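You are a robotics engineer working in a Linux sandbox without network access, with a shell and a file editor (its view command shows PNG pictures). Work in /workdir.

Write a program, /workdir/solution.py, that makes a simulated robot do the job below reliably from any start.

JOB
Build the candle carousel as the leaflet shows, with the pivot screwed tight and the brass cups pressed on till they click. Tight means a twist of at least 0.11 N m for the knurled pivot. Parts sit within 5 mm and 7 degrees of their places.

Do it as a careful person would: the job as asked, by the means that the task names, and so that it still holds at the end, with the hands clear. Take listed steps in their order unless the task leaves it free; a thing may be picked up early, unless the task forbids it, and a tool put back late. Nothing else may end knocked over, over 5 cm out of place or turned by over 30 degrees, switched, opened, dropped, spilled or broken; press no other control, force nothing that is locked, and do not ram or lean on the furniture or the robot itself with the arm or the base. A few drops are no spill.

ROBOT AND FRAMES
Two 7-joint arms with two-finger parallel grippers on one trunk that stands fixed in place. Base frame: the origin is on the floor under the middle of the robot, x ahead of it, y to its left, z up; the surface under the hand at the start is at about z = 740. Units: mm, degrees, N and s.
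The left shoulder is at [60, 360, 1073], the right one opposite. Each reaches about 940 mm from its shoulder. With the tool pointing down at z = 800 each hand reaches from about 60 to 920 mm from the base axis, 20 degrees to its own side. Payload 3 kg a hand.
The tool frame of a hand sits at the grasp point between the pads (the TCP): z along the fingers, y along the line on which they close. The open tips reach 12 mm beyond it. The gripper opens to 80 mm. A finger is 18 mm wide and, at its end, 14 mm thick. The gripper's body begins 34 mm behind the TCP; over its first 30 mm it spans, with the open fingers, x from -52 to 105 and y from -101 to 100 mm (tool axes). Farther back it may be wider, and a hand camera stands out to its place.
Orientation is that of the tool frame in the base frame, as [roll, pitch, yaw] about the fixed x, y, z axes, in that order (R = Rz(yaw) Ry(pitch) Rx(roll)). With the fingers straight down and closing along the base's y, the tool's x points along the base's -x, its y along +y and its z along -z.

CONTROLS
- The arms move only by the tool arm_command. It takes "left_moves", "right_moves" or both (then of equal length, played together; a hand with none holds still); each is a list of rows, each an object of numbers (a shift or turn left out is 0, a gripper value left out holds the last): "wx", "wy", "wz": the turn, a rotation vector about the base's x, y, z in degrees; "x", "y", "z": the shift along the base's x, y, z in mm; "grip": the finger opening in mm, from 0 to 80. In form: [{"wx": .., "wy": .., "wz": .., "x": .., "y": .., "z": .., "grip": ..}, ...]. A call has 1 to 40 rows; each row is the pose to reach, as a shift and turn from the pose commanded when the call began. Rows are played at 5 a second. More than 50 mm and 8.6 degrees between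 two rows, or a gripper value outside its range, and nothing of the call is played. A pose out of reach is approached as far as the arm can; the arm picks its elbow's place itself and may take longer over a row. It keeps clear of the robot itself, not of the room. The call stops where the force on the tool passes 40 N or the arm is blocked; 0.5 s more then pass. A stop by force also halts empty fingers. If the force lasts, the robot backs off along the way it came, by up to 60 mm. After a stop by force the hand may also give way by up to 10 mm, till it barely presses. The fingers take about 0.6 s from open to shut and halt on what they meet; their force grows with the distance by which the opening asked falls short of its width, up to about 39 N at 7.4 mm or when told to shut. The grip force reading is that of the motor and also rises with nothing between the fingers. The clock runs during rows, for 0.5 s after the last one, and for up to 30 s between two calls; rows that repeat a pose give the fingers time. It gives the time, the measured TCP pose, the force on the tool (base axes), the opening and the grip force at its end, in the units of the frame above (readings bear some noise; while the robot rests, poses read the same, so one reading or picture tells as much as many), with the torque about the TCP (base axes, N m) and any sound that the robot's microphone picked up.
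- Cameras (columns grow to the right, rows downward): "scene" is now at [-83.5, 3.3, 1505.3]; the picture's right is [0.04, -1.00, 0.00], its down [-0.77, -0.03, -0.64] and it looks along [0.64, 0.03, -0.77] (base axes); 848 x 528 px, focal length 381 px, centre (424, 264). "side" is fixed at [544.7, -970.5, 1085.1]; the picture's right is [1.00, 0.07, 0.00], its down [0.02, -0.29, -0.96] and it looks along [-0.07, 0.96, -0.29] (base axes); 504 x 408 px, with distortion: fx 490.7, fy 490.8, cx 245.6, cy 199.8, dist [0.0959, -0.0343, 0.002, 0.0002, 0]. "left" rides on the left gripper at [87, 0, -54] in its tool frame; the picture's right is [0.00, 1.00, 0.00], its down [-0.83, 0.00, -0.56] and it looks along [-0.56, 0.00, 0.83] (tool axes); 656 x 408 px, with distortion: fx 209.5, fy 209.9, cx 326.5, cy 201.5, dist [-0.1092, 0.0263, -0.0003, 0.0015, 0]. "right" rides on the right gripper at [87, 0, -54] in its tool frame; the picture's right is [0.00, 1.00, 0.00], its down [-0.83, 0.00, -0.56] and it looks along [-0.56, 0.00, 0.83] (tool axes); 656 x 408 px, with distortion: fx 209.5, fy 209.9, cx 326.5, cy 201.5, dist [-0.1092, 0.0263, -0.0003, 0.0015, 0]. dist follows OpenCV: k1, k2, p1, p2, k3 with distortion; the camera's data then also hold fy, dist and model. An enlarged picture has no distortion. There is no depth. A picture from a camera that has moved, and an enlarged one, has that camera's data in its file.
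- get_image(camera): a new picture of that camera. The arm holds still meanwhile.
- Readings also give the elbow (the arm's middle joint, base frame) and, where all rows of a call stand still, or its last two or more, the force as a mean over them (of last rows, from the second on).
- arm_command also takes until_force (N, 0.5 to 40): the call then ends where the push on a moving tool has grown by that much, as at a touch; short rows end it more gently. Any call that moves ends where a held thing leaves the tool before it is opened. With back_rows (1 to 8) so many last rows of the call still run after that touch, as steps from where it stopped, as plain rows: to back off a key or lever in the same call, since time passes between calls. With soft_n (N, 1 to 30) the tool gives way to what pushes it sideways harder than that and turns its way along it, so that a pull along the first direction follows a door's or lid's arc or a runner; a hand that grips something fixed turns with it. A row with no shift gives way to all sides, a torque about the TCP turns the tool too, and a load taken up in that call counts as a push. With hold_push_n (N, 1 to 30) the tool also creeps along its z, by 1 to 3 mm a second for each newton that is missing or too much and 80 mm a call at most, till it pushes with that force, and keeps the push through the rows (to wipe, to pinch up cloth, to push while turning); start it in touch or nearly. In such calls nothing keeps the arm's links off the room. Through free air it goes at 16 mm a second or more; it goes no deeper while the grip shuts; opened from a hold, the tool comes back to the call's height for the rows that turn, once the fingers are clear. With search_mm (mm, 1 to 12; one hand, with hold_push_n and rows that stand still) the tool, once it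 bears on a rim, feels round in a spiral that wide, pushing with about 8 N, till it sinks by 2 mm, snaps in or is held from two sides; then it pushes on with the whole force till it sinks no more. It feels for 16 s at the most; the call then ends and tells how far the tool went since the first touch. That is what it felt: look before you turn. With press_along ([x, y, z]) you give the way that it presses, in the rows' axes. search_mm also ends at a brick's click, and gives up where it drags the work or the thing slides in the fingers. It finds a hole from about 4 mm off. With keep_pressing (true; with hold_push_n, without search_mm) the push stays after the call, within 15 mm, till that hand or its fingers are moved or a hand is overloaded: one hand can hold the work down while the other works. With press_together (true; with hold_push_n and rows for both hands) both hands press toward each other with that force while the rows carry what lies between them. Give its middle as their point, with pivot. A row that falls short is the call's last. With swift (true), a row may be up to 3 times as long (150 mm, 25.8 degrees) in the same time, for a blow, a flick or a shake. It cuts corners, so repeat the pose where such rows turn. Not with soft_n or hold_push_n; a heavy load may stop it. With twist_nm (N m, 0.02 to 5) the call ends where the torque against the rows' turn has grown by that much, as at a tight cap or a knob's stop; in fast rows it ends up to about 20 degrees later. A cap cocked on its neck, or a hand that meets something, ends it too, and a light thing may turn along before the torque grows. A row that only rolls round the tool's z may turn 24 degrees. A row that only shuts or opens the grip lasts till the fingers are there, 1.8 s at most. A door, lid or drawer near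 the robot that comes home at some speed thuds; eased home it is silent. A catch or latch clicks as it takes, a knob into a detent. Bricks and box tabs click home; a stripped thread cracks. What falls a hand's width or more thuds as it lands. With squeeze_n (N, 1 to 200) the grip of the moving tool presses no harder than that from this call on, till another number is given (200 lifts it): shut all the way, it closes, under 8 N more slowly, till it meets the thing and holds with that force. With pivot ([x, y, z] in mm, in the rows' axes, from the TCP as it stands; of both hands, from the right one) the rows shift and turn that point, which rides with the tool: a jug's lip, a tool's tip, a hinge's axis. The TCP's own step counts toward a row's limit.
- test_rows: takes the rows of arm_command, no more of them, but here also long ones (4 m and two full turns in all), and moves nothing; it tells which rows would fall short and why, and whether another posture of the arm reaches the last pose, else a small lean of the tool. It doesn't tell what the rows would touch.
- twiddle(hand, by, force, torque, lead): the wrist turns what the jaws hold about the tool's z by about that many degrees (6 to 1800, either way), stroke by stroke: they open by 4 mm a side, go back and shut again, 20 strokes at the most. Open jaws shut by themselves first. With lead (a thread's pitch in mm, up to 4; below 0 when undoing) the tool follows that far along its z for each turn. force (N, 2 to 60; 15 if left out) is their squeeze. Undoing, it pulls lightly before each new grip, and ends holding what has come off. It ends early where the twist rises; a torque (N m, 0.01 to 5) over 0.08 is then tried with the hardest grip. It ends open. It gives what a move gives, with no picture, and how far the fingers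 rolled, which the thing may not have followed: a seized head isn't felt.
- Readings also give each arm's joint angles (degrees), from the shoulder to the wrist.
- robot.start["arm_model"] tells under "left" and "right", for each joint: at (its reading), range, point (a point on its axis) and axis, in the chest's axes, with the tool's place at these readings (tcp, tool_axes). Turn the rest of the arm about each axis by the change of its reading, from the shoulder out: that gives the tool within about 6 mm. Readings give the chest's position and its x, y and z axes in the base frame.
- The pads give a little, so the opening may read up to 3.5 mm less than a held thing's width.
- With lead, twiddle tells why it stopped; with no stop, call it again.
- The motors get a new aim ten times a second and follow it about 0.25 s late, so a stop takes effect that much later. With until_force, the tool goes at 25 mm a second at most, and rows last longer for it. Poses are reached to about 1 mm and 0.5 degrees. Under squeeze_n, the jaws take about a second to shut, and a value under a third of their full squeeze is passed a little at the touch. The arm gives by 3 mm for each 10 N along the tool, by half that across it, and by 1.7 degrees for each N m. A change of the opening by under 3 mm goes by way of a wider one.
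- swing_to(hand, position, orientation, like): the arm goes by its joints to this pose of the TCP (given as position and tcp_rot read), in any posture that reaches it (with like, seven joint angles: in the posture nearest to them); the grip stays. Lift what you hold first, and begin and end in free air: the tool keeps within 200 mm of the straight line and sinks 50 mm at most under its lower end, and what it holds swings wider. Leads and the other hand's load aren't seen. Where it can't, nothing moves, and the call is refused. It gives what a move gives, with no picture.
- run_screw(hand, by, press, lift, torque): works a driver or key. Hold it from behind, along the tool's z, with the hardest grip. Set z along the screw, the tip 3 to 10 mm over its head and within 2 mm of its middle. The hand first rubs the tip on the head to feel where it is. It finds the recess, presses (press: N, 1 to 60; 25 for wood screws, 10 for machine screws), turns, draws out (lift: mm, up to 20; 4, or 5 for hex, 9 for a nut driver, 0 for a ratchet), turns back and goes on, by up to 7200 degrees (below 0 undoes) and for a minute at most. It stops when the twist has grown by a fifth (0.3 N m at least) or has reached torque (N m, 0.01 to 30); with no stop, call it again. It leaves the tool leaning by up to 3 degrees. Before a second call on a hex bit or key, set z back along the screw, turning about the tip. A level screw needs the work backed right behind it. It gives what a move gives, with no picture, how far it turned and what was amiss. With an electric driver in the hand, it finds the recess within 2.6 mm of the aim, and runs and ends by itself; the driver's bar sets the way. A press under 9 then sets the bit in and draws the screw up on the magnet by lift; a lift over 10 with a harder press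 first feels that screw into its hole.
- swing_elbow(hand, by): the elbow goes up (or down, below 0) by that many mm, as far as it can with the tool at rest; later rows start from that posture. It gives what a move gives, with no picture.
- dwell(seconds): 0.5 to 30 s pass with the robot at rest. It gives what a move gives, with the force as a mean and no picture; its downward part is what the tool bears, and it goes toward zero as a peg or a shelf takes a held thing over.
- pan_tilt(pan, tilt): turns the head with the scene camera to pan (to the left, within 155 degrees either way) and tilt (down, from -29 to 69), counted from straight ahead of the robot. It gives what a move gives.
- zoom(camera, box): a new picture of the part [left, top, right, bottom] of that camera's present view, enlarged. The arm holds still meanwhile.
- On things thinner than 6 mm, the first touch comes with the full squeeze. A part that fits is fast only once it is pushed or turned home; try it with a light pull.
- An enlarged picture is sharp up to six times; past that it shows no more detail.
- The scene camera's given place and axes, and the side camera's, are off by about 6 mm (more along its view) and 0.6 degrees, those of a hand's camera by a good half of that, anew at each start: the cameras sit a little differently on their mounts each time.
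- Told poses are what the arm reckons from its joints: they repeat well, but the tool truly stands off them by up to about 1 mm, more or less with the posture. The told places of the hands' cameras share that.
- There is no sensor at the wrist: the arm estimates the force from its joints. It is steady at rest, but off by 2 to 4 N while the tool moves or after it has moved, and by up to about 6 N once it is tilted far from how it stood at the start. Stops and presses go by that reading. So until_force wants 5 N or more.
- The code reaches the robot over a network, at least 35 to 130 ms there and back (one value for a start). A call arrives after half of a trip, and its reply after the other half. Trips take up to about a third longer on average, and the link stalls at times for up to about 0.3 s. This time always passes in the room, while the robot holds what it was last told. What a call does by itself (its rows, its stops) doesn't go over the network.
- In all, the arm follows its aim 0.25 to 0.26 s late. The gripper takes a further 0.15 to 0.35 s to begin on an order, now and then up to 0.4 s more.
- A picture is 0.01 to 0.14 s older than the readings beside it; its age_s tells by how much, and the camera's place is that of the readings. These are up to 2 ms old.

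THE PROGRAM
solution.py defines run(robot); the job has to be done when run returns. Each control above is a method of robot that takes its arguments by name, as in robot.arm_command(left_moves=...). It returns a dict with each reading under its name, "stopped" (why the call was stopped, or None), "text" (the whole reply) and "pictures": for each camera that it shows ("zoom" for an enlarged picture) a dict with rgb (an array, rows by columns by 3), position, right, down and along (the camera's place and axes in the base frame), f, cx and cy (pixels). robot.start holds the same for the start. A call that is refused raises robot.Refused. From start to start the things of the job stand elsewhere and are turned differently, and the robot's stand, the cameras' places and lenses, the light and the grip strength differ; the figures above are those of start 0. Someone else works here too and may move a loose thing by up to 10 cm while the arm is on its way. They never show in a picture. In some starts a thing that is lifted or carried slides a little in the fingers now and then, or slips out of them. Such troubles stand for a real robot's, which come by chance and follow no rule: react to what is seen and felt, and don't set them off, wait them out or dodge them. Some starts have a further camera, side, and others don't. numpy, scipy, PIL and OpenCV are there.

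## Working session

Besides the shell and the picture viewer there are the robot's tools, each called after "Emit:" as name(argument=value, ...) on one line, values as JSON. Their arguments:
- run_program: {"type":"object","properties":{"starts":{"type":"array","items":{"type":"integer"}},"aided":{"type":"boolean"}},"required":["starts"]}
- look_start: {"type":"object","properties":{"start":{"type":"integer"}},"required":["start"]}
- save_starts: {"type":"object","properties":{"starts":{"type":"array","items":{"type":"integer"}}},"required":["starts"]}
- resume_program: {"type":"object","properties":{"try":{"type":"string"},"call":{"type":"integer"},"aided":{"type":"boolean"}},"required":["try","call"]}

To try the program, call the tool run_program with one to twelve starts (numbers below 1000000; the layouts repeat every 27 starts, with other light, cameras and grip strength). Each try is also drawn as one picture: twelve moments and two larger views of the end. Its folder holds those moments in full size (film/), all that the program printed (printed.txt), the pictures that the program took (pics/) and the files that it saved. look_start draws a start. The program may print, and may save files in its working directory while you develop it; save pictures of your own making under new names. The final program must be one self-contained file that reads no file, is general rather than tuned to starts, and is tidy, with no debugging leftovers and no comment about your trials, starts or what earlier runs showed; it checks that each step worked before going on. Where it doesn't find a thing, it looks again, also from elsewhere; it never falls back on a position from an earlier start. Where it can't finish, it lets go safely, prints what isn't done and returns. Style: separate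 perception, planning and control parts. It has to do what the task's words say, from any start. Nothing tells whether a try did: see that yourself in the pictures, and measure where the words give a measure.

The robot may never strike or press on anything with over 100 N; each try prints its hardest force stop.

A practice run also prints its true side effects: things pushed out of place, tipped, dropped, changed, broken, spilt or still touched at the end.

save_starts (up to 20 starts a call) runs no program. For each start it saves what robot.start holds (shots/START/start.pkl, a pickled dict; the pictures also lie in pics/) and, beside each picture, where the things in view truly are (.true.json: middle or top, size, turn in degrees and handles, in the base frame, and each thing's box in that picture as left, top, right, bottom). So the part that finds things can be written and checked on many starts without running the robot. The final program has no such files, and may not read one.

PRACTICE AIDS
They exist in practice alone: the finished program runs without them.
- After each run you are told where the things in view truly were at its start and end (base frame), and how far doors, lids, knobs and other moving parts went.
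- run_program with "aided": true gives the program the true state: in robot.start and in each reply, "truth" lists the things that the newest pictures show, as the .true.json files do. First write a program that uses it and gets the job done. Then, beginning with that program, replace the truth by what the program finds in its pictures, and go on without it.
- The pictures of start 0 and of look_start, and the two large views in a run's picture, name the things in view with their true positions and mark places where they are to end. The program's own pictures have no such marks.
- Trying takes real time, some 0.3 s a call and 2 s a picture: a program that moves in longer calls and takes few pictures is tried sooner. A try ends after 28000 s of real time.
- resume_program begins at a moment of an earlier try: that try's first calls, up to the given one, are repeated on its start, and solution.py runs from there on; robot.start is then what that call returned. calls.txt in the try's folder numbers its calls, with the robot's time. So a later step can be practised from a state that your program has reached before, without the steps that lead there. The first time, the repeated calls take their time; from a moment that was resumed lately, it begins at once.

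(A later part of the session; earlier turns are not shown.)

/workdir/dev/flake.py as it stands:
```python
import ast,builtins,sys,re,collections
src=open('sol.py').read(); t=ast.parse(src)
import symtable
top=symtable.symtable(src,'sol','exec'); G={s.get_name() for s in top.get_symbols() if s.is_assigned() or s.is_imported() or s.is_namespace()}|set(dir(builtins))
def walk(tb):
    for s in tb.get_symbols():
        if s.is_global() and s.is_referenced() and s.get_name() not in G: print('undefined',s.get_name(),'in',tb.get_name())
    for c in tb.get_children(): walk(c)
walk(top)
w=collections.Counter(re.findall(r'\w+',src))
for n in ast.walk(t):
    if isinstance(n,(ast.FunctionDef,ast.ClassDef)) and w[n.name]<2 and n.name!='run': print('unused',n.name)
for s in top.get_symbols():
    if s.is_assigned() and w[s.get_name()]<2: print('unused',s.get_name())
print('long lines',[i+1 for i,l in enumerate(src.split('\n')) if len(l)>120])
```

View /workdir/runs/029_start20/film.png

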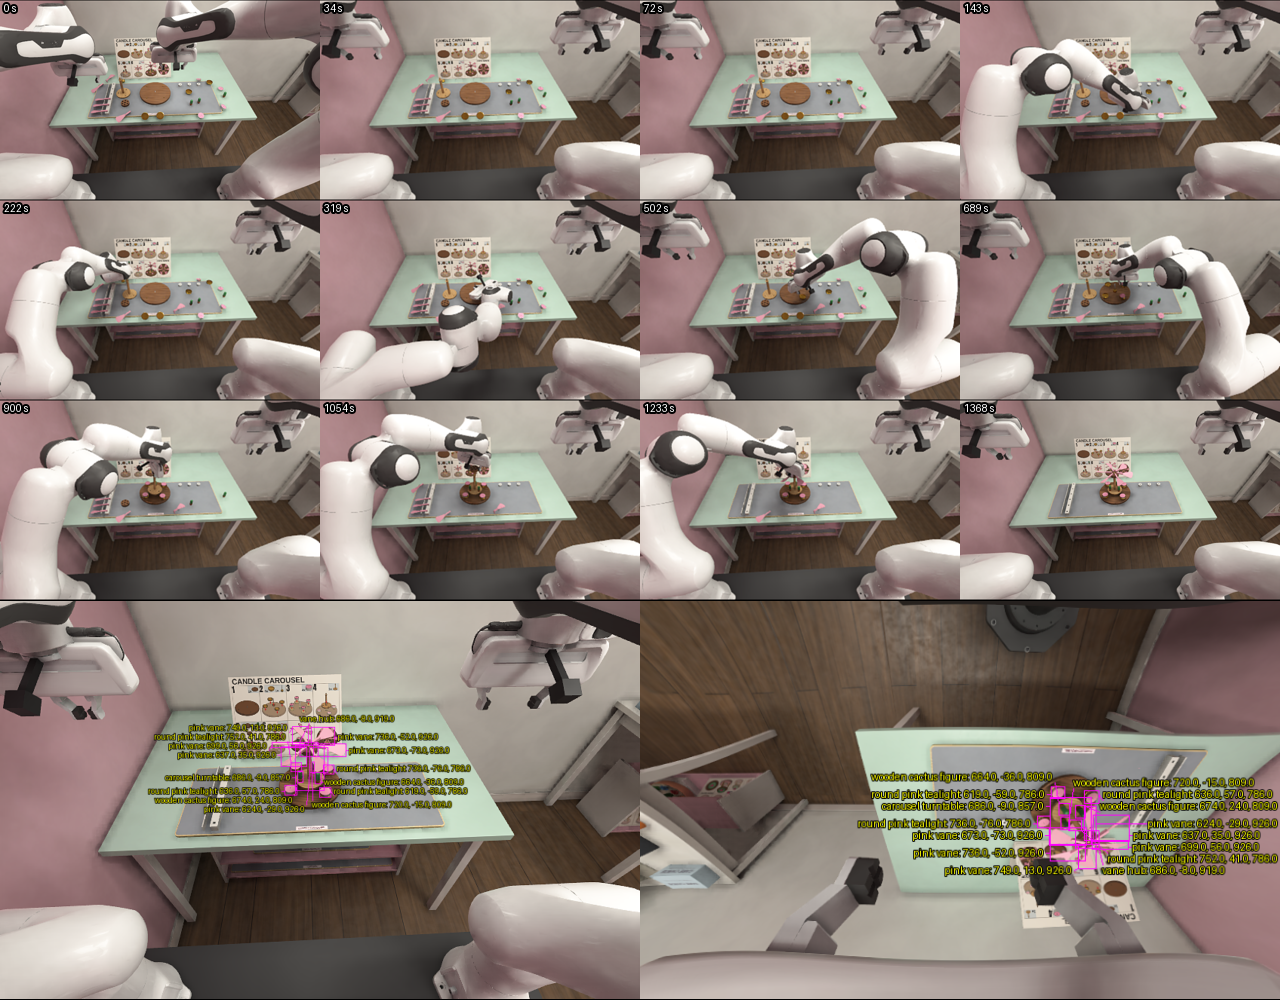

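```bash
cd /workdir/dev; wc -l src/*.py; python flake.py; cat build.py; cat go.sh; cat src/a_geom.py src/b_kit.py
```

```text
   234 src/a_geom.py
   195 src/b_kit.py
   293 src/c_vision.py
   359 src/d_scene.py
    85 src/e_kin.py
   358 src/f_plan.py
   157 src/g_ctrl.py
   228 src/h_eyes.py
   475 src/i_job.py
  2384 total
unused __post_init__
long lines [610, 629, 864, 922, 950, 984, 1154, 1155, 1272, 1350, 1373, 1453, 1480, 1486, 1509, 1690, 1962, 2337]
import glob,sys
def source(): return '\n\n'.join(open(f).read().rstrip('\n')+'\n' for f in sorted(glob.glob('/workdir/dev/src/*.py')))
open('/workdir/dev/sol.py','w').write(source())
cat > /workdir/solution.py <<F
import sys; sys.path.insert(0,'/workdir/dev')
import dbg
def run(robot): dbg.go(robot,$1)
F
"""Builds the candle carousel with two arms.

Parts of this file: geometry, the kit's shapes, perception, planning, control and the job.
Lengths are in mm and angles in degrees; a pose is a 4 x 4 matrix in the base frame.
"""
import contextlib
import copy
import functools
import itertools
from dataclasses import dataclass

import cv2
import numpy as np
from scipy.spatial import ConvexHull
from scipy.spatial.transform import Rotation

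# ======================================================================================
# Geometry
# ======================================================================================

X, Y, Z = np.eye(3)
norm = np.linalg.norm


def unit(v):
    return np.asarray(v, float) / max(norm(v), 1e-12)


def frame(rotation=np.eye(3), origin=(0, 0, 0)):
    pose = np.eye(4)
    pose[:3, :3] = rotation
    pose[:3, 3] = origin
    return pose


def shift(offset):
    return frame(origin=offset)


def turn(vector, about=(0, 0, 0)):
    """The turn by a rotation vector about a point."""
    rotation = cv2.Rodrigues(np.radians(np.asarray(vector, float)))[0]
    return frame(rotation, np.asarray(about) - rotation @ np.asarray(about))


def turn_of(pose):
    """The rotation vector of a pose."""
    r = pose[:3, :3]
    axis = np.array([r[2, 1] - r[1, 2], r[0, 2] - r[2, 0], r[1, 0] - r[0, 1]]) / 2
    cosine = (np.trace(r) - 1) / 2
    if cosine < -0.99:
        return Rotation.from_matrix(r).as_rotvec(degrees=True)
    return unit(axis) * np.degrees(np.arctan2(norm(axis), cosine))


def inverse(pose):
    return frame(pose[:3, :3].T, -pose[:3, :3].T @ pose[:3, 3])


def moved(pose, points):
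    return np.asarray(points, float) @ pose[:3, :3].T + pose[:3, 3]


def angle_between(a, b):
    return float(np.degrees(np.arccos(np.clip(unit(a) @ unit(b), -1, 1))))


def swing(a, b):
    """The shortest rotation vector that takes direction a to direction b."""
    axis = np.cross(unit(a), unit(b))
    if norm(axis) < 1e-9:
        axis = np.cross(a, X if abs(unit(a)[0]) < 0.9 else Y)
    return unit(axis) * angle_between(a, b)


def heading(v):
    return float(np.degrees(np.arctan2(v[1], v[0])))


def wrap(angle, period=360):
    return (angle + period / 2) % period - period / 2


def gap(a, b):
    """The distance and the angle between two poses."""
    return norm(a[:3, 3] - b[:3, 3]), norm(turn_of(b @ inverse(a)))


def blend(a, b, share):
    rotation = turn(share * turn_of(b @ inverse(a)))[:3, :3] @ a[:3, :3]
    return frame(rotation, a[:3, 3] + share * (b[:3, 3] - a[:3, 3]))


def steps(a, b, mm, degrees):
    """Evenly spaced poses after a, up to and with b."""
    distance, angle = gap(a, b)
    count = int(max(1, np.ceil(distance / mm), np.ceil(angle / degrees)))
    return [blend(a, b, (i + 1) / count) for i in range(count)]


def ring(radius, z, count=32, centre=(0, 0), first=0.0):
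    a = np.radians(first + np.arange(count) * 360 / count)
    return np.c_[centre[0] + radius * np.cos(a), centre[1] + radius * np.sin(a), np.full(count, z)]


class Solid:
    """A convex piece of one material."""

    def __init__(self, points, stuff=None):
        hull = ConvexHull(np.asarray(points, float))
        self.points, self.triangles, self.stuff = hull.points, hull.points[hull.simplices], stuff
        self.planes, face = np.unique(hull.equations.round(5) + 0.0, axis=0, return_inverse=True)
        face = face.ravel()
        self.edges = np.array([(corners[k - 1], corners[k - 2], face[i], face[others[k]])
                               for i, (corners, others) in enumerate(zip(hull.simplices, hull.neighbors))
                               for k in range(3) if face[i] < face[others[k]]])
        self.centre = self.points.mean(0)
        self.radius = norm(self.points - self.centre, axis=1).max()

    def muted(self):
        """The same piece, which hides things but whose edges aren't looked for."""
        twin = copy.copy(self)
        twin.stuff = None
        return twin

    def outline(self, eye):
        """Both ends of each edge that bounds the piece as seen from eye."""
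        facing = self.planes[:, :3] @ eye + self.planes[:, 3] > 0
        edges = self.edges[facing[self.edges[:, 2]] != facing[self.edges[:, 3]]]
        return self.points[edges[:, 0]], self.points[edges[:, 1]]

    def entry(self, eye, rays):
        """For each ray from eye, the multiple of it at which it enters the piece (inf: never)."""
        result = np.full(len(rays), np.inf)
        offset = self.centre - eye
        near = offset @ offset - (rays @ offset) ** 2 / (rays * rays).sum(1) < self.radius ** 2
        if near.any():
            slope = rays[near] @ self.planes[:, :3].T + 1e-12
            at = -(self.planes[:, :3] @ eye + self.planes[:, 3]) / slope
            enter = np.where(slope < 0, at, 0).max(1)
            leave = np.where(slope > 0, at, np.inf).min(1)
            result[near] = np.where(enter < leave, enter, np.inf)
        return result

    def distance(self, points):
        """A lower bound of each point's distance from the piece, below zero inside it."""
        return (points @ self.planes[:, :3].T + self.planes[:, 3]).max(1)

    def cloud(self, spacing):
        """Points spread over the surface."""
        count = int(min(4 * self.radius / spacing, 60)) + 1
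        shares = np.array([(i, j, count - i - j) for i in range(count + 1) for j in range(count + 1 - i)]) / count
        points = np.vstack([self.points, *(shares @ self.triangles)])
        return points[np.unique(np.round(points / spacing) @ [1e6, 1e3, 1], return_index=True)[1]]


def box(xs, ys, zs, stuff=None):
    return Solid(list(itertools.product(xs, ys, zs)), stuff)


def lathe(profile, stuff=None, centre=(0, 0), sides=32):
    """A turned piece from (radius, z) pairs."""
    grow = 1 + (np.pi / sides) ** 2 / 3
    return Solid(np.vstack([ring(r * grow, z, sides, centre) for r, z in profile]), stuff)


@dataclass(eq=False)
class Mark:
    """A closed line on a flat face: the rim of a hole in `stuff`, or of a patch of it."""
    points: np.ndarray
    normal: np.ndarray
    stuff: str
    hole: bool = True
    sunk: float = 0.0   # for the floor of a round hollow: how deep it lies

    def outline(self, eye):
        """Both ends of each piece of the line that the hollow's wall doesn't hide from eye."""
        rays, spokes = eye - self.points, self.points - self.points.mean(0)
        mouth = spokes + self.sunk * (rays / (rays @ self.normal)[:, None] - self.normal)
        seen = norm(mouth, axis=1) < norm(spokes, axis=1) + 0.5
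        return self.points[seen], np.roll(self.points, 1, 0)[seen]


class Shape:
    """A rigid thing made of convex pieces."""

    def __init__(self, name, solids, marks=()):
        self.name, self.solids, self.marks = name, solids, marks
        self.points = np.vstack([s.points for s in solids])
        self.centre = (self.points.min(0) + self.points.max(0)) / 2
        self.radius = norm(self.points - self.centre, axis=1).max()
        self.half = self.points.max(0) - self.centre

    def cloud(self):
        return np.vstack([solid.cloud(6) for solid in self.solids])

    def off_axis(self):
        """The shape with only those edges that move as it turns about its z."""
        return Shape(self.name, [solid if norm(solid.centre[:2]) > 1 else solid.muted() for solid in self.solids],
                     [mark for mark in self.marks if norm(mark.points.mean(0)[:2]) > 1])


@dataclass(eq=False)
class Body:
    """A shape at a pose."""
    shape: Shape
    pose: np.ndarray

    @property
    def centre(self):
        return moved(self.pose, self.shape.centre)

    @property
    def points(self):
        return moved(self.pose, self.shape.points)

    def entry(self, eye, rays):
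        back = inverse(self.pose)
        eye, rays = moved(back, eye), rays @ back[:3, :3].T
        offset = self.shape.centre - eye
        if not (offset @ offset - (rays @ offset) ** 2 / (rays * rays).sum(1) < self.shape.radius ** 2).any():
            return np.full(len(rays), np.inf)
        return np.min([solid.entry(eye, rays) for solid in self.shape.solids], axis=0)

    def clearance(self, points, margins, enough):
        """The least distance from the points, less their margins; never more than `enough`."""
        points = moved(inverse(self.pose), points)
        beyond = abs(points - self.shape.centre) - self.shape.half
        near = np.maximum(np.maximum(beyond[:, 0], beyond[:, 1]), beyond[:, 2]) - margins < enough
        if not near.any():
            return enough
        points, margins = points[near], margins[near]
        return min(enough, *((solid.distance(points) - margins).min() for solid in self.shape.solids))
# ======================================================================================
# Shapes of the kit, its tray and the robot. A part's z points up when it is built in,
# and its origin is the point that comes to rest on its seat.
# ======================================================================================

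TABLE_LEVEL, BASE_HEIGHT, TRAY_HEIGHT = 740.0, 18.0, 9.0
PEGS = ring(83, 0, 4, first=45)
FIGURE_HOLES = ring(35, 9, 3)
VANE_HOLES = ring(19, 16, 6, first=30)
RACK_HOLES = np.array([(-165 + 52 * i, 305.3, 3.6) for i in range(6)], float)
STANDS = np.array([(75, -190 - 70 * i, -2) for i in range(3)], float)
DOWN = frame(np.diag([-1.0, 1, -1]))
PAD_MIDDLE = 3.25
ROUND = 15


def pinch(point, yaw=0, pitch=0, depth=PAD_MIDDLE):
    """The tool's pose that has `point` between the pads; a positive pitch lifts the camera's side."""
    return shift(point) @ turn(yaw * Z) @ turn(pitch * Y) @ DOWN @ shift(-depth * Z)


@dataclass(eq=False)
class Grasp:
    """One way to hold a part."""
    hold: np.ndarray    # the tool's pose in the part's frame
    width: float        # between the pads
    dislike: float = 0.0
    firm: bool = True   # else it serves only to lay the part down elsewhere


@dataclass(eq=False)
class Kind(Shape):
    """A part of the kit."""
    name: str
    solids: list
    marks: list
    colour: str     # the material by which it is spotted
    rests: list     # (roll, pitch) in which it may lie, and how likely that is
    lies: list      # how it may be laid down: (roll, pitch, from how high it is let go, the roll at which it settles)
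    repeat: int     # it is the same again after this turn about its z
    grasps: list
    depth: float    # how far it sinks into its seat or onto it

    def __post_init__(self):
        super().__init__(self.name, self.solids, self.marks)


def vane_blade():
    outline = [(34.2, 6), (86.1, 21.95), (95, 16.95), (98, 0)]
    plate = [(x, side * y, z) for x, y in outline for side in (1, -1) for z in (-0.85, 0.85)]
    return Solid(moved(shift(VANE_AXIS) @ turn(28 * X), plate), "pink")


def hub_marks(z, normal):
    squares = [ring(8.1 / np.sqrt(2), z, 4, hole[:2], heading(hole) + 45) for hole in VANE_HOLES]
    return [Mark(points, normal, "walnut") for points in squares + [ring(5.1, z, 24)]]


def top_grasps(height, width, yaws=(0,)):
    """Grasps across the axis. A pitched pad's corner reaches lower, so it holds a little higher up."""
    return [Grasp(pinch((height + min(abs(pitch), 30) / 18) * Z, yaw, pitch), width, abs(pitch) / 50)
            for yaw in yaws for pitch in PITCHES]


def righting_grasps(height, width, yaws=(0,), pitches=range(75, 320, 15)):
    """Grasps across the axis of a part that lies on its side or upside down."""
    return [Grasp(pinch(height * Z, yaw, pitch, 7), width, 2) for yaw in yaws for pitch in pitches]


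def pivot_grasps():
    return [Grasp(pinch(48.5 * Z), 6)] + [
        Grasp(pinch(height * Z, 0, pitch, depth), 6, 0.3 + abs(pitch) / 50 + depth / 20)
        for height in (50, 40, 32) for pitch in (*PITCHES[1:], 72, 78, 84, 98, 120) for depth in (3, 8)]


def cactus_grasps():
    """The hand has to lean away from the turntable's column, with its camera on the far side.

    Where the camera would look along the figure, it can't tell well enough how that lies in the hand.
    """
    pitches = -33, -39, -46, -53, -60, -20, 0, 30, 42, 50, 58, 70, 78, 94, 120, -94, -108, -122
    return [Grasp(pinch(30 * Z, 0, pitch, depth), 16.5, abs(pitch + 38) / 80 + depth / 20, firm=pitch < 40)
            for pitch in pitches for depth in (3, 7)] + [Grasp(pinch(33 * Z, 0, 50, 9.5), 16.5, 3, firm=False)]


def vane_grasps():
    """Grasps on either pair of the arm's faces and, where those are out of reach, on the blade or the peg."""
    on_arm = [Grasp(turn(roll * X, VANE_AXIS) @ pinch((x, 0, z), yaw, pitch), 7.8,
                    abs(pitch) / 50 + (22 - x) / 30 + (z - 8) ** 2 / 12 + abs(roll) / 30)
              for roll in (0, 90, -90, 180) for x, z in ((22, 8), (22, 9.75), (22, 11.5), (13, 9.75), (4, 9.75))
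              for yaw in (0, 180) for pitch in PITCHES]
    on_peg = [Grasp(turn(roll * X, -12 * Z) @ pinch(-12 * Z, yaw, 0, depth), 5.6, 5 + depth / 10, firm=False)
              for roll in range(90, 271, 15) for yaw in (90, -90) for depth in (5, 11)]
    from_afar = [Grasp(pinch((31, 0, 13), 0, pitch), 7.8, 3) for pitch in (36, 44, 52, 60)]
    on_blade = [Grasp(turn(28 * X, VANE_AXIS) @ pinch((x, 0, 4.25), 0, pitch, 8), 0.615 * x - 5, 6, firm=False)
                for x in (46, 56) for pitch in (0, 12, 24, 36, 48)]
    return on_arm + from_afar + on_blade + on_peg


BASE = Shape("base", [lathe([(108.5, -BASE_HEIGHT), (109.9, -16.5), (109.9, -3), (106.9, 0)], "walnut", sides=96),
                      lathe([(3, 0), (3, 10.5), (1.9, 11.6)], "steel", sides=16)]
             + [lathe([(2.9, 0), (2.9, 4.2), (1.6, 5.5)], "brass", peg[:2], 16) for peg in PEGS])
TRAY = Shape("tray", [box((-195, 125), (-430, 430), (-BASE_HEIGHT - TRAY_HEIGHT, -BASE_HEIGHT), "pine")])
TABLE = Shape("table", [box((-240, 570), (-650, 650), (-90, -BASE_HEIGHT - TRAY_HEIGHT))])
WALL = Shape("wall", [box((-900, 900), (650, 900), (-500, 1200))])
RACK = Shape("rack", [box((-179, 109), ys, (-BASE_HEIGHT, 3.6), "white") for ys in ((293, 317), (337.5, 341.7))],
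             [Mark(ring(5, hole[2], 4, hole[:2], 45), Z, "white") for hole in RACK_HOLES])
STAND = Shape("stand", [lathe([(13, -16), (13, -0.7), (12.3, 0)], "white")], [Mark(ring(3.55, 0, 16), Z, "white")])
LEAFLET = Shape("leaflet", [Solid([(x + back, y, z) for x, z in ((0, 0), (140, 262))
                                   for y in (-210, 210) for back in (0, 3)], "white"),
                            Solid([(x, y, z) for x, z in ((4, 0), (144, 262), (200, 0)) for y in (-150, 150)])])

UPRIGHT = 0, 0, 0.5, 0
PITCHES = 0, 12, -12, 24, -24, 36, -33, 48, 60
VANE_AXIS = 4.25 * Z
PIN_GRASPS = top_grasps(140, 8, range(0, 120, 20))

CUP = Kind(
    "cup", [lathe([(12, 0), (12, 7.2)], "brass", sides=24), lathe([(20.95, 7.1), (23.2, 17.2), (22.5, 18)], "brass")],
    [Mark(ring(21.2, 17.8, 40), Z, "brass"), Mark(ring(23.2, 17.1, 40), Z, "brass", hole=False),
     Mark(ring(19.65, 11, 40), Z, "brass", hole=False, sunk=7),
     Mark(ring(20.6, 7, 40), -Z, "brass", hole=False), Mark(ring(11.7, 0, 24), -Z, "brass", hole=False)],
    colour="brass", rests=[(0, 0, 1), (17, 0, 0.95), (35, 0, 0.9), (180, 0, 0.7), (78, 0, 0.6)],
    lies=[UPRIGHT, (70, 0, 2, 0), (90, 0, 2, 0)], repeat=ROUND,
    grasps=top_grasps(16, 46.4) + righting_grasps(10, 45), depth=5.5)
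PIVOT = Kind(
    "pivot", [lathe([(12, 0), (12.9, 2), (12.9, 14), (12, 16)], "brass", sides=24),
              lathe([(3, 16), (3, 71), (0.5, 78)], "steel", sides=16)], [],
    colour="brass", rests=[(0, 0, 1), (90, 0, 0.8), (101, 0, 0.8), (62, 0, 0.7), (20, 0, 0.7)],
    lies=[UPRIGHT, (95, 0, 1, 95)], repeat=ROUND, grasps=pivot_grasps(), depth=7.6)
TEALIGHT = Kind(
    "tealight", [lathe([(18, 0), (18.9, 1), (18.9, 15.7)], "tin")],
    [Mark(ring(18.7, 15.8, 32), Z, "pink", hole=False), Mark(ring(17.6, 0, 32), -Z, "pink", hole=False)],
    colour="pink", rests=[(0, 0, 1), (14, 0, 0.95), (28, 0, 0.9), (90, 0, 0.7)],
    lies=[UPRIGHT, (30, 0, 1, 0), (90, 0, 0.5, 90)], repeat=ROUND,
    grasps=top_grasps(18, 37.8) + righting_grasps(6, 37.8), depth=7)
TURNTABLE = Kind(
    "turntable", [lathe([(49.3, 0), (50, 0.7), (50, 8.2), (49.3, 9)], "pine", sides=64),
                  lathe([(7.9, 9), (7.9, 124)], "pine", sides=24),
                  lathe([(7.9, 123.6), (10.9, 127.5), (10.9, 128)], "pine", sides=24),
                  lathe([(3.95, 128), (3.95, 146.8), (2.7, 148)], "pine", sides=16)],
    [Mark(ring(3.4, 8.1, 16, hole[:2]), Z, "pine") for hole in FIGURE_HOLES],
    colour="pine", rests=[(0, 0, 1), (108, 0, 0.8)], lies=[UPRIGHT], repeat=120,
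    grasps=PIN_GRASPS + righting_grasps(90, 15.8, range(0, 120, 15), (55, 70, 85)), depth=62)
CACTUS = Kind(
    "cactus", [lathe([(2, -8), (3, -7), (3, 0)], "pine", sides=16),
               lathe([(7.35, 0), (9.45, 12.2)], "clay", sides=24),
               lathe([(6.9, 12), (8.25, 18), (8.25, 36.7), (6.3, 42), (1, 43.5)], "green", sides=20)], [],
    colour="green", rests=[(0, 0, 1), (92, 0, 0.95), (15, 0, 0.8), (72, 0, 0.8), (108, 0, 0.8), (50, 0, 0.75)],
    lies=[(94, 0, 1, 94), (78, 0, 1, 94)], repeat=ROUND, grasps=cactus_grasps(), depth=8)
HUB = Kind(
    "hub", [lathe([(27.2, 0), (28, 0.8), (28, 15.2), (27.2, 16)], "walnut", sides=48)],
    hub_marks(16, Z) + hub_marks(0, -Z),
    colour="walnut", rests=[(0, 0, 1), (14, 0, 0.95), (30, 0, 0.9), (90, 0, 0.7)], lies=[UPRIGHT],
    repeat=60, grasps=top_grasps(12.5, 56, range(0, 60, 15)), depth=20)
VANE = Kind(
    "vane", [box((-2.8, 2.8), (-2.8, 2.8), (-14, 0), "pink"),
             box((-4.8, 36.8), (-3.9, 3.9), (0, 8.5), "pink"), vane_blade()], [],
    colour="pink", rests=[(-31, 9, 1), (0, 4, 0.95), (-55, 0, 0.95), (-88, -9, 0.95), (150, 2, 0.93), (95, -9, 0.9)],
    lies=[(-10, 9, 0.5, -31), (0, 9, 0.5, -31), (-40, 9, 5, -31), (-58, 9, 10, -31), (-64, 9, 4, -31), (-68, 9, 2, -31),
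          (20, 6, 4, -31), (20, 0, 36, -31), (12, 0, 45, -31), (-100, -9, 4, -88), (100, -9, 4, 95), (170, 2, 1, 150)],
    repeat=360, grasps=vane_grasps(), depth=14)
DISC = Shape("disc", TURNTABLE.solids[:1])
KNOB_GRASPS = [Grasp(pinch(14 * Z, 0, pitch), 26, abs(pitch - 36) / 10) for pitch in (36, 35, 38)]
KINDS = TURNTABLE, HUB, CUP, PIVOT, CACTUS, TEALIGHT, VANE


def finger(side, opening):
    """One finger's pad, tip, slant and root, in the tool frame."""
    def piece(stuff, *levels):
        return Solid([(sign * half, side * (opening / 2 + y), z)
                      for z, half, *ys in levels for y in ys for sign in (1, -1)], stuff)
    tip = (-5.5, 8.7), (8.6, 8.7), (10.7, 7.5), (12, 5)
    return [piece("rubber", *[(*level, 0.05, 9.2) for level in tip]),
            piece("grey", *[(*level, 9.2, 14.4) for level in tip]),
            piece("grey", (-5.5, 8.7, 7.65, 15.65), (-22.5, 10.35, 17.55, 25.3)),
            piece("grey", (-22.5, 10.35, 17.55, 25.3), (-42, 10.35, 17.55, 25.3)),
            piece(None, (-19.5, 10.5, 14.5, 20.5), (-31, 10.5, 8, 20.5), (-42, 10.5, 8, 20.5))]


HAND_BODY = [
    Solid([(sx * x, sy * y, z) for z, x, y in ((-35, 17, 96), (-42, 21, 102), (-75, 27, 103), (-122, 32, 103))
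           for sx in (1, -1) for sy in (1, -1)]),
    box((-52, -27), (-17, 17), (-82, -47)),
    Solid([(x, y, z + dz) for x, z in ((20, -97), (94, -65)) for y in (-6, 6) for dz in (-8, 8)]),
    Solid(moved(shift((94.3, 0, -64.8)) @ turn(-34 * Y), list(itertools.product((-13, 13), repeat=3)))),
    Solid(moved(turn(-55 * Z), list(itertools.product((30, 92), (-22, 22), (-142, -107))))),
    lathe([(45, -107), (45, -260)], sides=12)]
PILLAR = Shape("pillar", [lathe([(110, -340), (110, 110)], sides=12)])
LIMB = Shape("limb", [lathe([(40, -65), (72, -25), (72, 125), (40, 165)], sides=10)])


@functools.lru_cache(maxsize=64)
def hand_shape(opening):
    return Shape("hand", finger(1, opening) + finger(-1, opening) + HAND_BODY)
```

```bash
cd /workdir/dev; cat src/i_job.py | head -420
```

```text
# ======================================================================================
# The job
# ======================================================================================

THREAD_START = 4.0    # how high the pivot stands on the stud before it is screwed down
JERK = 7.0            # how far the knob is twisted at a time
FREE_AIR = 1100.0     # the height from which an arm may swing freely
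NUDGES = [(0, 0), (0, 0), (1.2, 0), (-1.2, 0), (0, 1.2), (0, -1.2), (2.4, 0), (-2.4, 0)]


class Builder:
    """Builds the carousel step by step."""

    def __init__(self, robot):
        self.rig = Rig(robot)
        self.arms = list(self.rig.arms.values())
        self.eyes = self.scene = self.planner = None
        self.meant = None   # the seat or the spot that the part in hand is meant for
        self.tight = False

    # ---- the leaflet's steps

    def build(self):
        self.prepare()
        self.fill(PIVOT)
        self.persist(self.run_pivot_down)
        self.persist(self.tighten_pivot)
        for kind in (CUP, TEALIGHT, TURNTABLE, CACTUS, HUB, VANE):
            self.fill(kind)
        for kind in self.audit():
            self.fill(kind)

    def undone(self):
        if not self.scene:
            return ["the whole carousel"]
        counts = {kind.name: len(self.scene.free_seats(kind)) for kind in KINDS}
        return [f"{count} x {name}" for name, count in counts.items() if count] + ["tightening the pivot"] * (not self.tight)

    def persist(self, step, tries=5):
        """Does a step, and after a mishap does it again."""
        for left in reversed(range(tries)):
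            try:
                return step()
            except Mishap as mishap:
                if not left:
                    raise
                print(f"trying again: {mishap}")

    def prepare(self):
        """Clears the view, finds the base, tunes the cameras on it and takes stock of the parts."""
        for arm in self.arms:
            with contextlib.suppress(Mishap):
                arm.glide(shift(max(0, FREE_AIR - arm.aim[2, 3]) * Z) @ arm.aim, grip=80)
            try:
                arm.straighten()
            except Mishap:
                arm.play(sweep(arm, arm.aim, arm.rest))
        self.eyes = Eyes(self.rig)
        self.scene = self.eyes.scene
        self.planner = Planner(self.arms, self.scene)
        for arm in self.arms:
            heights = iter(range(200, 300, 20))
            self.persist(lambda: self.calibrate(arm, next(heights)))
            self.park(arm)
        self.eyes.calibrate_head()
        self.eyes.find_leaflet()
        self.search(KINDS)

    def calibrate(self, arm, height):
        self.view_from_above(arm, self.scene.base.pose[:3, 3], height)
        self.eyes.calibrate_hand(arm)

    def fill(self, kind):
        """Brings a part of this kind to each of its seats."""
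        for _ in range(4 * len(self.scene.seats_of(kind)) + 6):
            if not self.scene.free_seats(kind):
                return
            self.persist(lambda: self.move_part(kind), 8)
        raise Mishap(f"not every {kind.name} could be brought to its seat")

    def audit(self):
        """Looks the carousel over with each hand. Returns the kinds of the parts that have left their seats."""
        scene = self.scene
        unseen = [seat for seat in scene.seats if seat.shape in (TEALIGHT, CACTUS, VANE)]
        for arm, side in itertools.product(sorted(self.arms, key=lambda arm: arm.pose[2, 3]), (0, 100, -100)):
            if unseen:
                with contextlib.suppress(Mishap):
                    self.view_from_above(arm, scene.base.centre + side * Y, 290)
                    self.eyes.measure_holders(arm, scene.seats_of(HUB)[0])
                    unseen = [seat for seat in unseen if not self.eyes.confirm(arm.side, seat)]
        for seat in unseen:
            seat.filled = False
        return list(dict.fromkeys(seat.shape for seat in unseen))

    def move_part(self, kind):
        """Makes one move toward seating a part of this kind."""
        arm = next((arm for arm in self.arms if arm.load), None) or self.fetch(kind)
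        if not arm:
            return
        self.check_load(arm)
        seen = self.eyes.measure_load(arm) or arm.load.shape is not VANE
        put = self.planner.unloading(arm, self.meant if arm.snug and seen else None)
        if not put:
            self.planner.daring = min(self.planner.daring + 1, 3)
            raise Mishap(f"there is no place for the {arm.load.shape.name} as it is held")
        with self.watching(put.pose):
            (self.insert if isinstance(put.body, Seat) else self.lay_down)(arm, put)
        self.planner.daring = 0
        self.planner.detours = 0 if isinstance(put.body, Seat) else self.planner.detours + 1

    @contextlib.contextmanager
    def watching(self, pose):
        """Makes the planner shun a pose of the tool if the work there goes wrong."""
        try:
            yield
        except Mishap:
            self.planner.shunned.append(pose)
            raise

    # ---- getting about

    def travel(self, arm, goal, opening=None, rest=3):
        """Takes the hand over everything to a pose, with the other arm out of the way."""
        for other in self.arms:
            if other is not arm or arm.stalled or self.planner.needs_unwinding(arm, goal):
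                self.park(other)
        self.follow_route(arm, goal, opening, rest)

    def follow_route(self, arm, goal, opening=None, rest=0):
        rows = self.planner.route(arm, goal, opening or arm.opening)
        if not rows:
            raise Mishap(f"the {arm.side} hand has no free way")
        # The arm sets its elbow for a whole call at once, and far out if the hand is to lean steeply in it.
        for _, leg in itertools.groupby(rows + [goal] * rest, key=lambda pose: pose[2, 2] > -0.6):
            arm.play(list(leg), opening)
        if rest:
            arm.settle()

    def park(self, arm):
        """Takes an arm to its place of rest: the last of the way by its joints, if it is wound up or cramped."""
        if max(gap(arm.aim, arm.rest)) > 5:
            cramped = self.planner.cramped(arm)
            try:
                self.follow_route(arm, arm.outlook if cramped else arm.rest)
            except Mishap:
                if arm.pose[2, 3] < FREE_AIR:
                    with contextlib.suppress(Mishap):
                        arm.glide(shift((FREE_AIR - arm.aim[2, 3]) * Z) @ arm.aim, 100)
            if cramped or arm.stalled or arm.askew:
                arm.straighten()

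    def view_from_above(self, arm, point, height):
        """Holds the hand's camera over a point, looking out from the shoulder."""
        shoulder = arm.kinematics.shoulder
        bearing, distance = heading(point - shoulder), norm((point - shoulder)[:2])
        place = moved(turn(bearing * Z), (np.clip(distance - 20, 260, 720), 0, 0)) + (*shoulder[:2], point[2] + height)
        self.travel(arm, pinch(place, bearing), 80, rest=4)

    def search(self, kinds):
        """Looks for missing parts: with the scene camera, then with the hands over each part of the table."""
        for arm in self.arms:
            self.park(arm)
        for cell in (*self.eyes.survey()[:4], *self.eyes.cells()):
            if all(self.scene.missing(kind) <= 0 for kind in kinds):
                return
            arm = min(self.arms, key=lambda arm: norm(arm.kinematics.shoulder - cell))
            with contextlib.suppress(Mishap):
                self.view_from_above(arm, cell, 280)
                self.eyes.inspect(arm.side, cell, 0.75 * Eyes.CELL)

    # ---- taking a part

    def fetch(self, kind):
        """Takes a loose part of this kind, or one that is in the way, after a last look from close by.

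        Returns the arm that holds it, or None if the missing parts turn out to be on their seats.
        """
        scene, planner, studied = self.scene, self.planner, None
        if not scene.loose_of(kind):
            self.search([kind])
        for looks in range(8):
            planner.resolve = max(1.0, 2.0 * (looks - 1))
            studied = studied if studied in scene.loose else None
            parts = [studied] if studied else scene.loose_of(kind)
            if not scene.free_seats(kind):
                return None
            if not parts:
                raise Mishap(f"no {kind.name} is to be seen")
            if kind is CACTUS and not studied:
                self.offer_hole(parts)
            move = planner.next_move(parts, kind) or planner.daring > 1 and planner.clearing_move(parts)
            if not move:
                planner.daring = min(planner.daring + 1, 3)
                self.look_closer(parts)
                break
            arm, pick = move.arm, move.pick
            distance, angle = gap(arm.aim, backed(pick.pose))
            with self.watching(pick.pose):
                if studied and distance < 35 and angle < 25:
                    self.take(move)
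                    return arm
                self.travel(arm, backed(pick.pose), pick.opening)
            studied = self.find_again(arm, pick.body)
        raise Mishap(f"no {kind.name} can be grasped")

    def find_again(self, arm, part):
        """The part as the hand's camera shows it now, there or close by; or None."""
        place = part.centre
        for radius in (75, 150):
            self.eyes.inspect(arm.side, place, radius)
            near = [other for other in self.scene.loose_of(part.shape) if norm(other.centre - place) < 25]
            if near:
                part = min(near, key=lambda other: norm(other.centre - place))
                self.eyes.study(arm.side, part)
                return part
        return None

    def look_closer(self, parts):
        """Looks afresh at parts for which no grasp was found."""
        for part in parts:
            arm = min(self.arms, key=lambda arm: norm(arm.kinematics.shoulder - part.centre))
            self.view_from_above(arm, part.centre, 170)
            if part in self.scene.loose:
                self.scene.loose.remove(part)
            self.find_again(arm, part)

    def take(self, move):
        arm, pose, part = move.arm, move.pick.pose, move.pick.body
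        kind = part.shape
        try:
            if abs(arm.opening - move.pick.opening) > 2:
                arm.grip(move.pick.opening)
            arm.play(steps(arm.aim, backed(pose, 45), 20, 6) + steps(backed(pose, 45), backed(pose, 22), 12, 6))
            arm.glide(pose, 25, rest=1, until_force=12)
            arm.grip(0, squeeze_n=14 if kind is VANE else 200)   # a vane that rolls straight pries against the ground
            arm.load, arm.load_width = Body(kind, inverse(move.grasp.hold)), move.grasp.width
            arm.load_lay = inverse(pose) @ nearest_likeness(part, pose @ arm.load.pose)
            if not arm.holding:
                raise Mishap(f"the fingers missed the {kind.name}")
        except Mishap:
            self.let_go(arm, move.pick.opening)
            self.find_again(arm, part)
            raise
        self.scene.loose.remove(part)
        self.meant, self.planner.resolve = move.put.body, 1.0
        arm.play([shift(z * Z) @ pose for z in (3, 8)])
        arm.play([shift(z * Z) @ pose for z in (10, 15, 24, 35, 45, 45, 45)], 0, squeeze_n=200)

    def check_load(self, arm):
        """If the part has left the fingers, looks where it went."""
        if not arm.holding:
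            name, arm.load = arm.load.shape.name, None
            arm.glide(shift(40 * Z) @ arm.aim, rest=4)
            self.eyes.inspect(arm.side, arm.pose[:3, 3], 150)
            raise Mishap(f"the {name} slipped out of the fingers")

    def let_go(self, arm, opening):
        arm.load = None
        arm.grip(opening)
        arm.play([backed(arm.aim, distance) for distance in (5, 14, 26, 40, HOVER, HOVER, HOVER)])

    # ---- setting a part down

    def lay_down(self, arm, put):
        """Lays the load on a free spot, to be taken again with another grasp or by the other arm."""
        self.travel(arm, shift(30 * Z) @ put.pose, rest=0)
        arm.glide(shift(5 * Z) @ put.pose, 50, until_force=12)
        self.lower(arm, put.pose, (2.5, 0.5, -1), 0.8)
        part = arm.carried
        self.scene.loose.append(part)
        self.let_go(arm, put.opening)
        self.find_again(arm, part)

    def insert(self, arm, put):
        """Brings the load onto its seat, lets go and checks that it sits."""
        seat, kind = put.body, arm.load.shape
        seat.offset = seat.place @ shift(THREAD_START * (kind is PIVOT) * Z)
        self.travel(arm, shift((kind.depth + 22) * Z) @ put.pose)
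        self.work_in(arm, put)
        part = arm.carried
        seat.filled = True
        self.let_go(arm, put.opening)
        if kind is not CUP and not self.sits(arm, seat):
            seat.filled = False
            self.scene.loose.append(part)
            self.find_again(arm, part)
        if not seat.filled:
            raise Mishap(f"the {kind.name} doesn't sit right")
        print(f"a {kind.name} is in place")

    def work_in(self, arm, put):
        """Lines the load up by sight and lowers it by feel, a little to one side or another if need be.

        A vane whose peg has entered the hub is never drawn out again, for the hub would come along.
        """
        seat, kind = put.body, arm.load.shape
        height, entered = kind.depth + 7, False
        for nudge in NUDGES:
            goal = self.line_up(arm, put, height, nudge, patient=entered)
            if self.push_home(arm, kind, goal):
                return
            self.check_load(arm)
            self.eyes.measure_load(arm)
            height = arm.carried.pose[2, 3] - seat.pose[2, 3]
            entered = kind is VANE and height < kind.depth - 4
            if entered and height < 2:
                return
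            if height > kind.depth + 4:
                self.look_at_seat(arm, seat)
                raise Mishap(f"something is in the way of the {kind.name}")
            if not entered:
                height = kind.depth + 7
                arm.glide(shift(height * Z) @ goal, 30, rest=2)
        if not entered:
            self.meant = None
            raise Mishap(f"the {kind.name} doesn't go onto its seat")

    def line_up(self, arm, put, height, nudge, patient):
        """Brings the load to a height over its seat. Returns the tool's pose in which it will sit."""
        seat = put.body
        for _ in range(4):
            self.check_load(arm)
            self.eyes.measure_load(arm)
            self.eyes.measure_holders(arm, seat.holder)
            goal = nearest_likeness(seat, arm.carried.pose) @ inverse(arm.load.pose)
            goal = shift(moved(turn(heading(goal[:3, 1]) * Z), (nudge[1], nudge[0], 0))) @ goal
            if max(gap(put.pose, goal)) > (20 if patient else 9):
                raise Mishap(f"the {seat.shape.name} or its seat has moved")
            arm.settle()
            distance, angle = gap(arm.aim, shift(height * Z) @ goal)
            arm.glide(shift(height * Z) @ goal, 40, rest=2)
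            if distance < 3 and angle < 2:
                break
        return goal

    def look_at_seat(self, arm, seat):
        """Draws the load back and looks what is on its seat."""
        arm.glide(shift(50 * Z) @ arm.aim, 100, rest=3)
        self.eyes.measure_holders(arm, seat.holder)
        self.eyes.take_stock_of(arm.side, seat.holder)

    def sits(self, arm, seat):
        """Whether a part is seen on its seat: from where the hand is, or else from above."""
        self.eyes.measure_holders(arm, seat.holder)
        if self.eyes.confirm(arm.side, seat):
            return True
        self.view_from_above(arm, seat.pose[:3, 3], 200)
        self.eyes.measure_holders(arm, seat.holder)
        return self.eyes.confirm(arm.side, seat)

    def push_home(self, arm, kind, goal):
        """Lowers the load onto its seat. Returns whether it was felt to stop there; for a cup, whether it clicked."""
        if kind is CUP:
            return self.lower(arm, goal, [kind.depth + 1, *np.arange(3, -11, -2.0)], 11, "snap")
        heights = kind.depth + 1, kind.depth - 1.5, *np.arange(kind.depth - 4, 2, -7), 1, -1, -2.5, -4
        self.lower(arm, goal, [height for height in heights if goal[2, 3] + height < arm.aim[2, 3]], 1.8)
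        return abs(arm.pose[2, 3] - goal[2, 3]) < 2.3

    @staticmethod
    def lower(arm, goal, heights, lag, sound=None):
        """Steps down through heights over a goal till the arm is held back by `lag` mm or a sound is heard.

        The push is then eased off. Returns whether the sound was heard.
        """
        heard = False
        for height in heights:
            text = arm.glide(shift(height * Z) @ goal, 15, rest=1)["text"]
            heard = any(line.startswith("heard") and sound in line for line in text.split("\n") if sound)
            if heard or arm.pose[2, 3] - arm.aim[2, 3] > lag:
                break
        held_back = arm.pose[2, 3] - arm.aim[2, 3]
        if held_back > 0.6:
            arm.glide(shift((held_back - 0.3) * Z) @ arm.aim, 20)
        return heard

    # ---- turning seated parts

    def take_hold(self, seat, grasps, angle):
        """Puts open fingers round a seated part. Returns the arm and as much of the angle as it can turn."""
        for share in (1, 1 / 2, 1 / 4):
            plan = self.planner.turning(seat, grasps, share * angle)
            if plan:
                break
        else:
            raise Mishap(f"no hand can turn the {seat.shape.name}")
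        arm, pose = plan
        with self.watching(pose):
            self.travel(arm, backed(pose), grasps[0].width + PICK_GAP)
            before = seat.pose[:3, 3]
            self.eyes.measure_holders(arm, seat)
            pose = shift(seat.pose[:3, 3] - before) @ pose
            arm.glide(backed(pose, 45), 60)
            arm.glide(pose, 25, rest=1, until_force=12)
        return arm, share * angle

    def run_pivot_down(self):
        """Twirls the pivot by its needle, so lightly that the needle slips once the knob is down."""
        pivot = self.scene.seats_of(PIVOT)[0]
        arm, angle = self.take_hold(pivot, PIVOT.grasps[:1], -240)
        start = arm.aim
        for _ in range(int(np.ceil(5 * 360 / -angle))):
            arm.grip(0, squeeze_n=15)
            arm.circle(start[:3, 3], angle, 20, sink=1)
            arm.grip(PIVOT.grasps[0].width + PICK_GAP)
            arm.circle(start[:3, 3], -angle, 20, sink=-1)
        self.let_go(arm, 40)
        pivot.offset = pivot.place
        if not self.sits(arm, pivot):
            raise Mishap("the pivot hasn't run down its thread")

    def tighten_pivot(self):
        """Twists the knurled knob in jerks till the base is dragged round on its mat or the knurl forces the pads apart.

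        Either takes well over the twist asked for, and shows more surely than the wrist's torque does.
        """
        pivot, base = self.scene.seats_of(PIVOT)[0], self.scene.base
        drags = []
        for _ in range(8):
            arm, angle = self.take_hold(pivot, KNOB_GRASPS, -10 * JERK)
            try:
```

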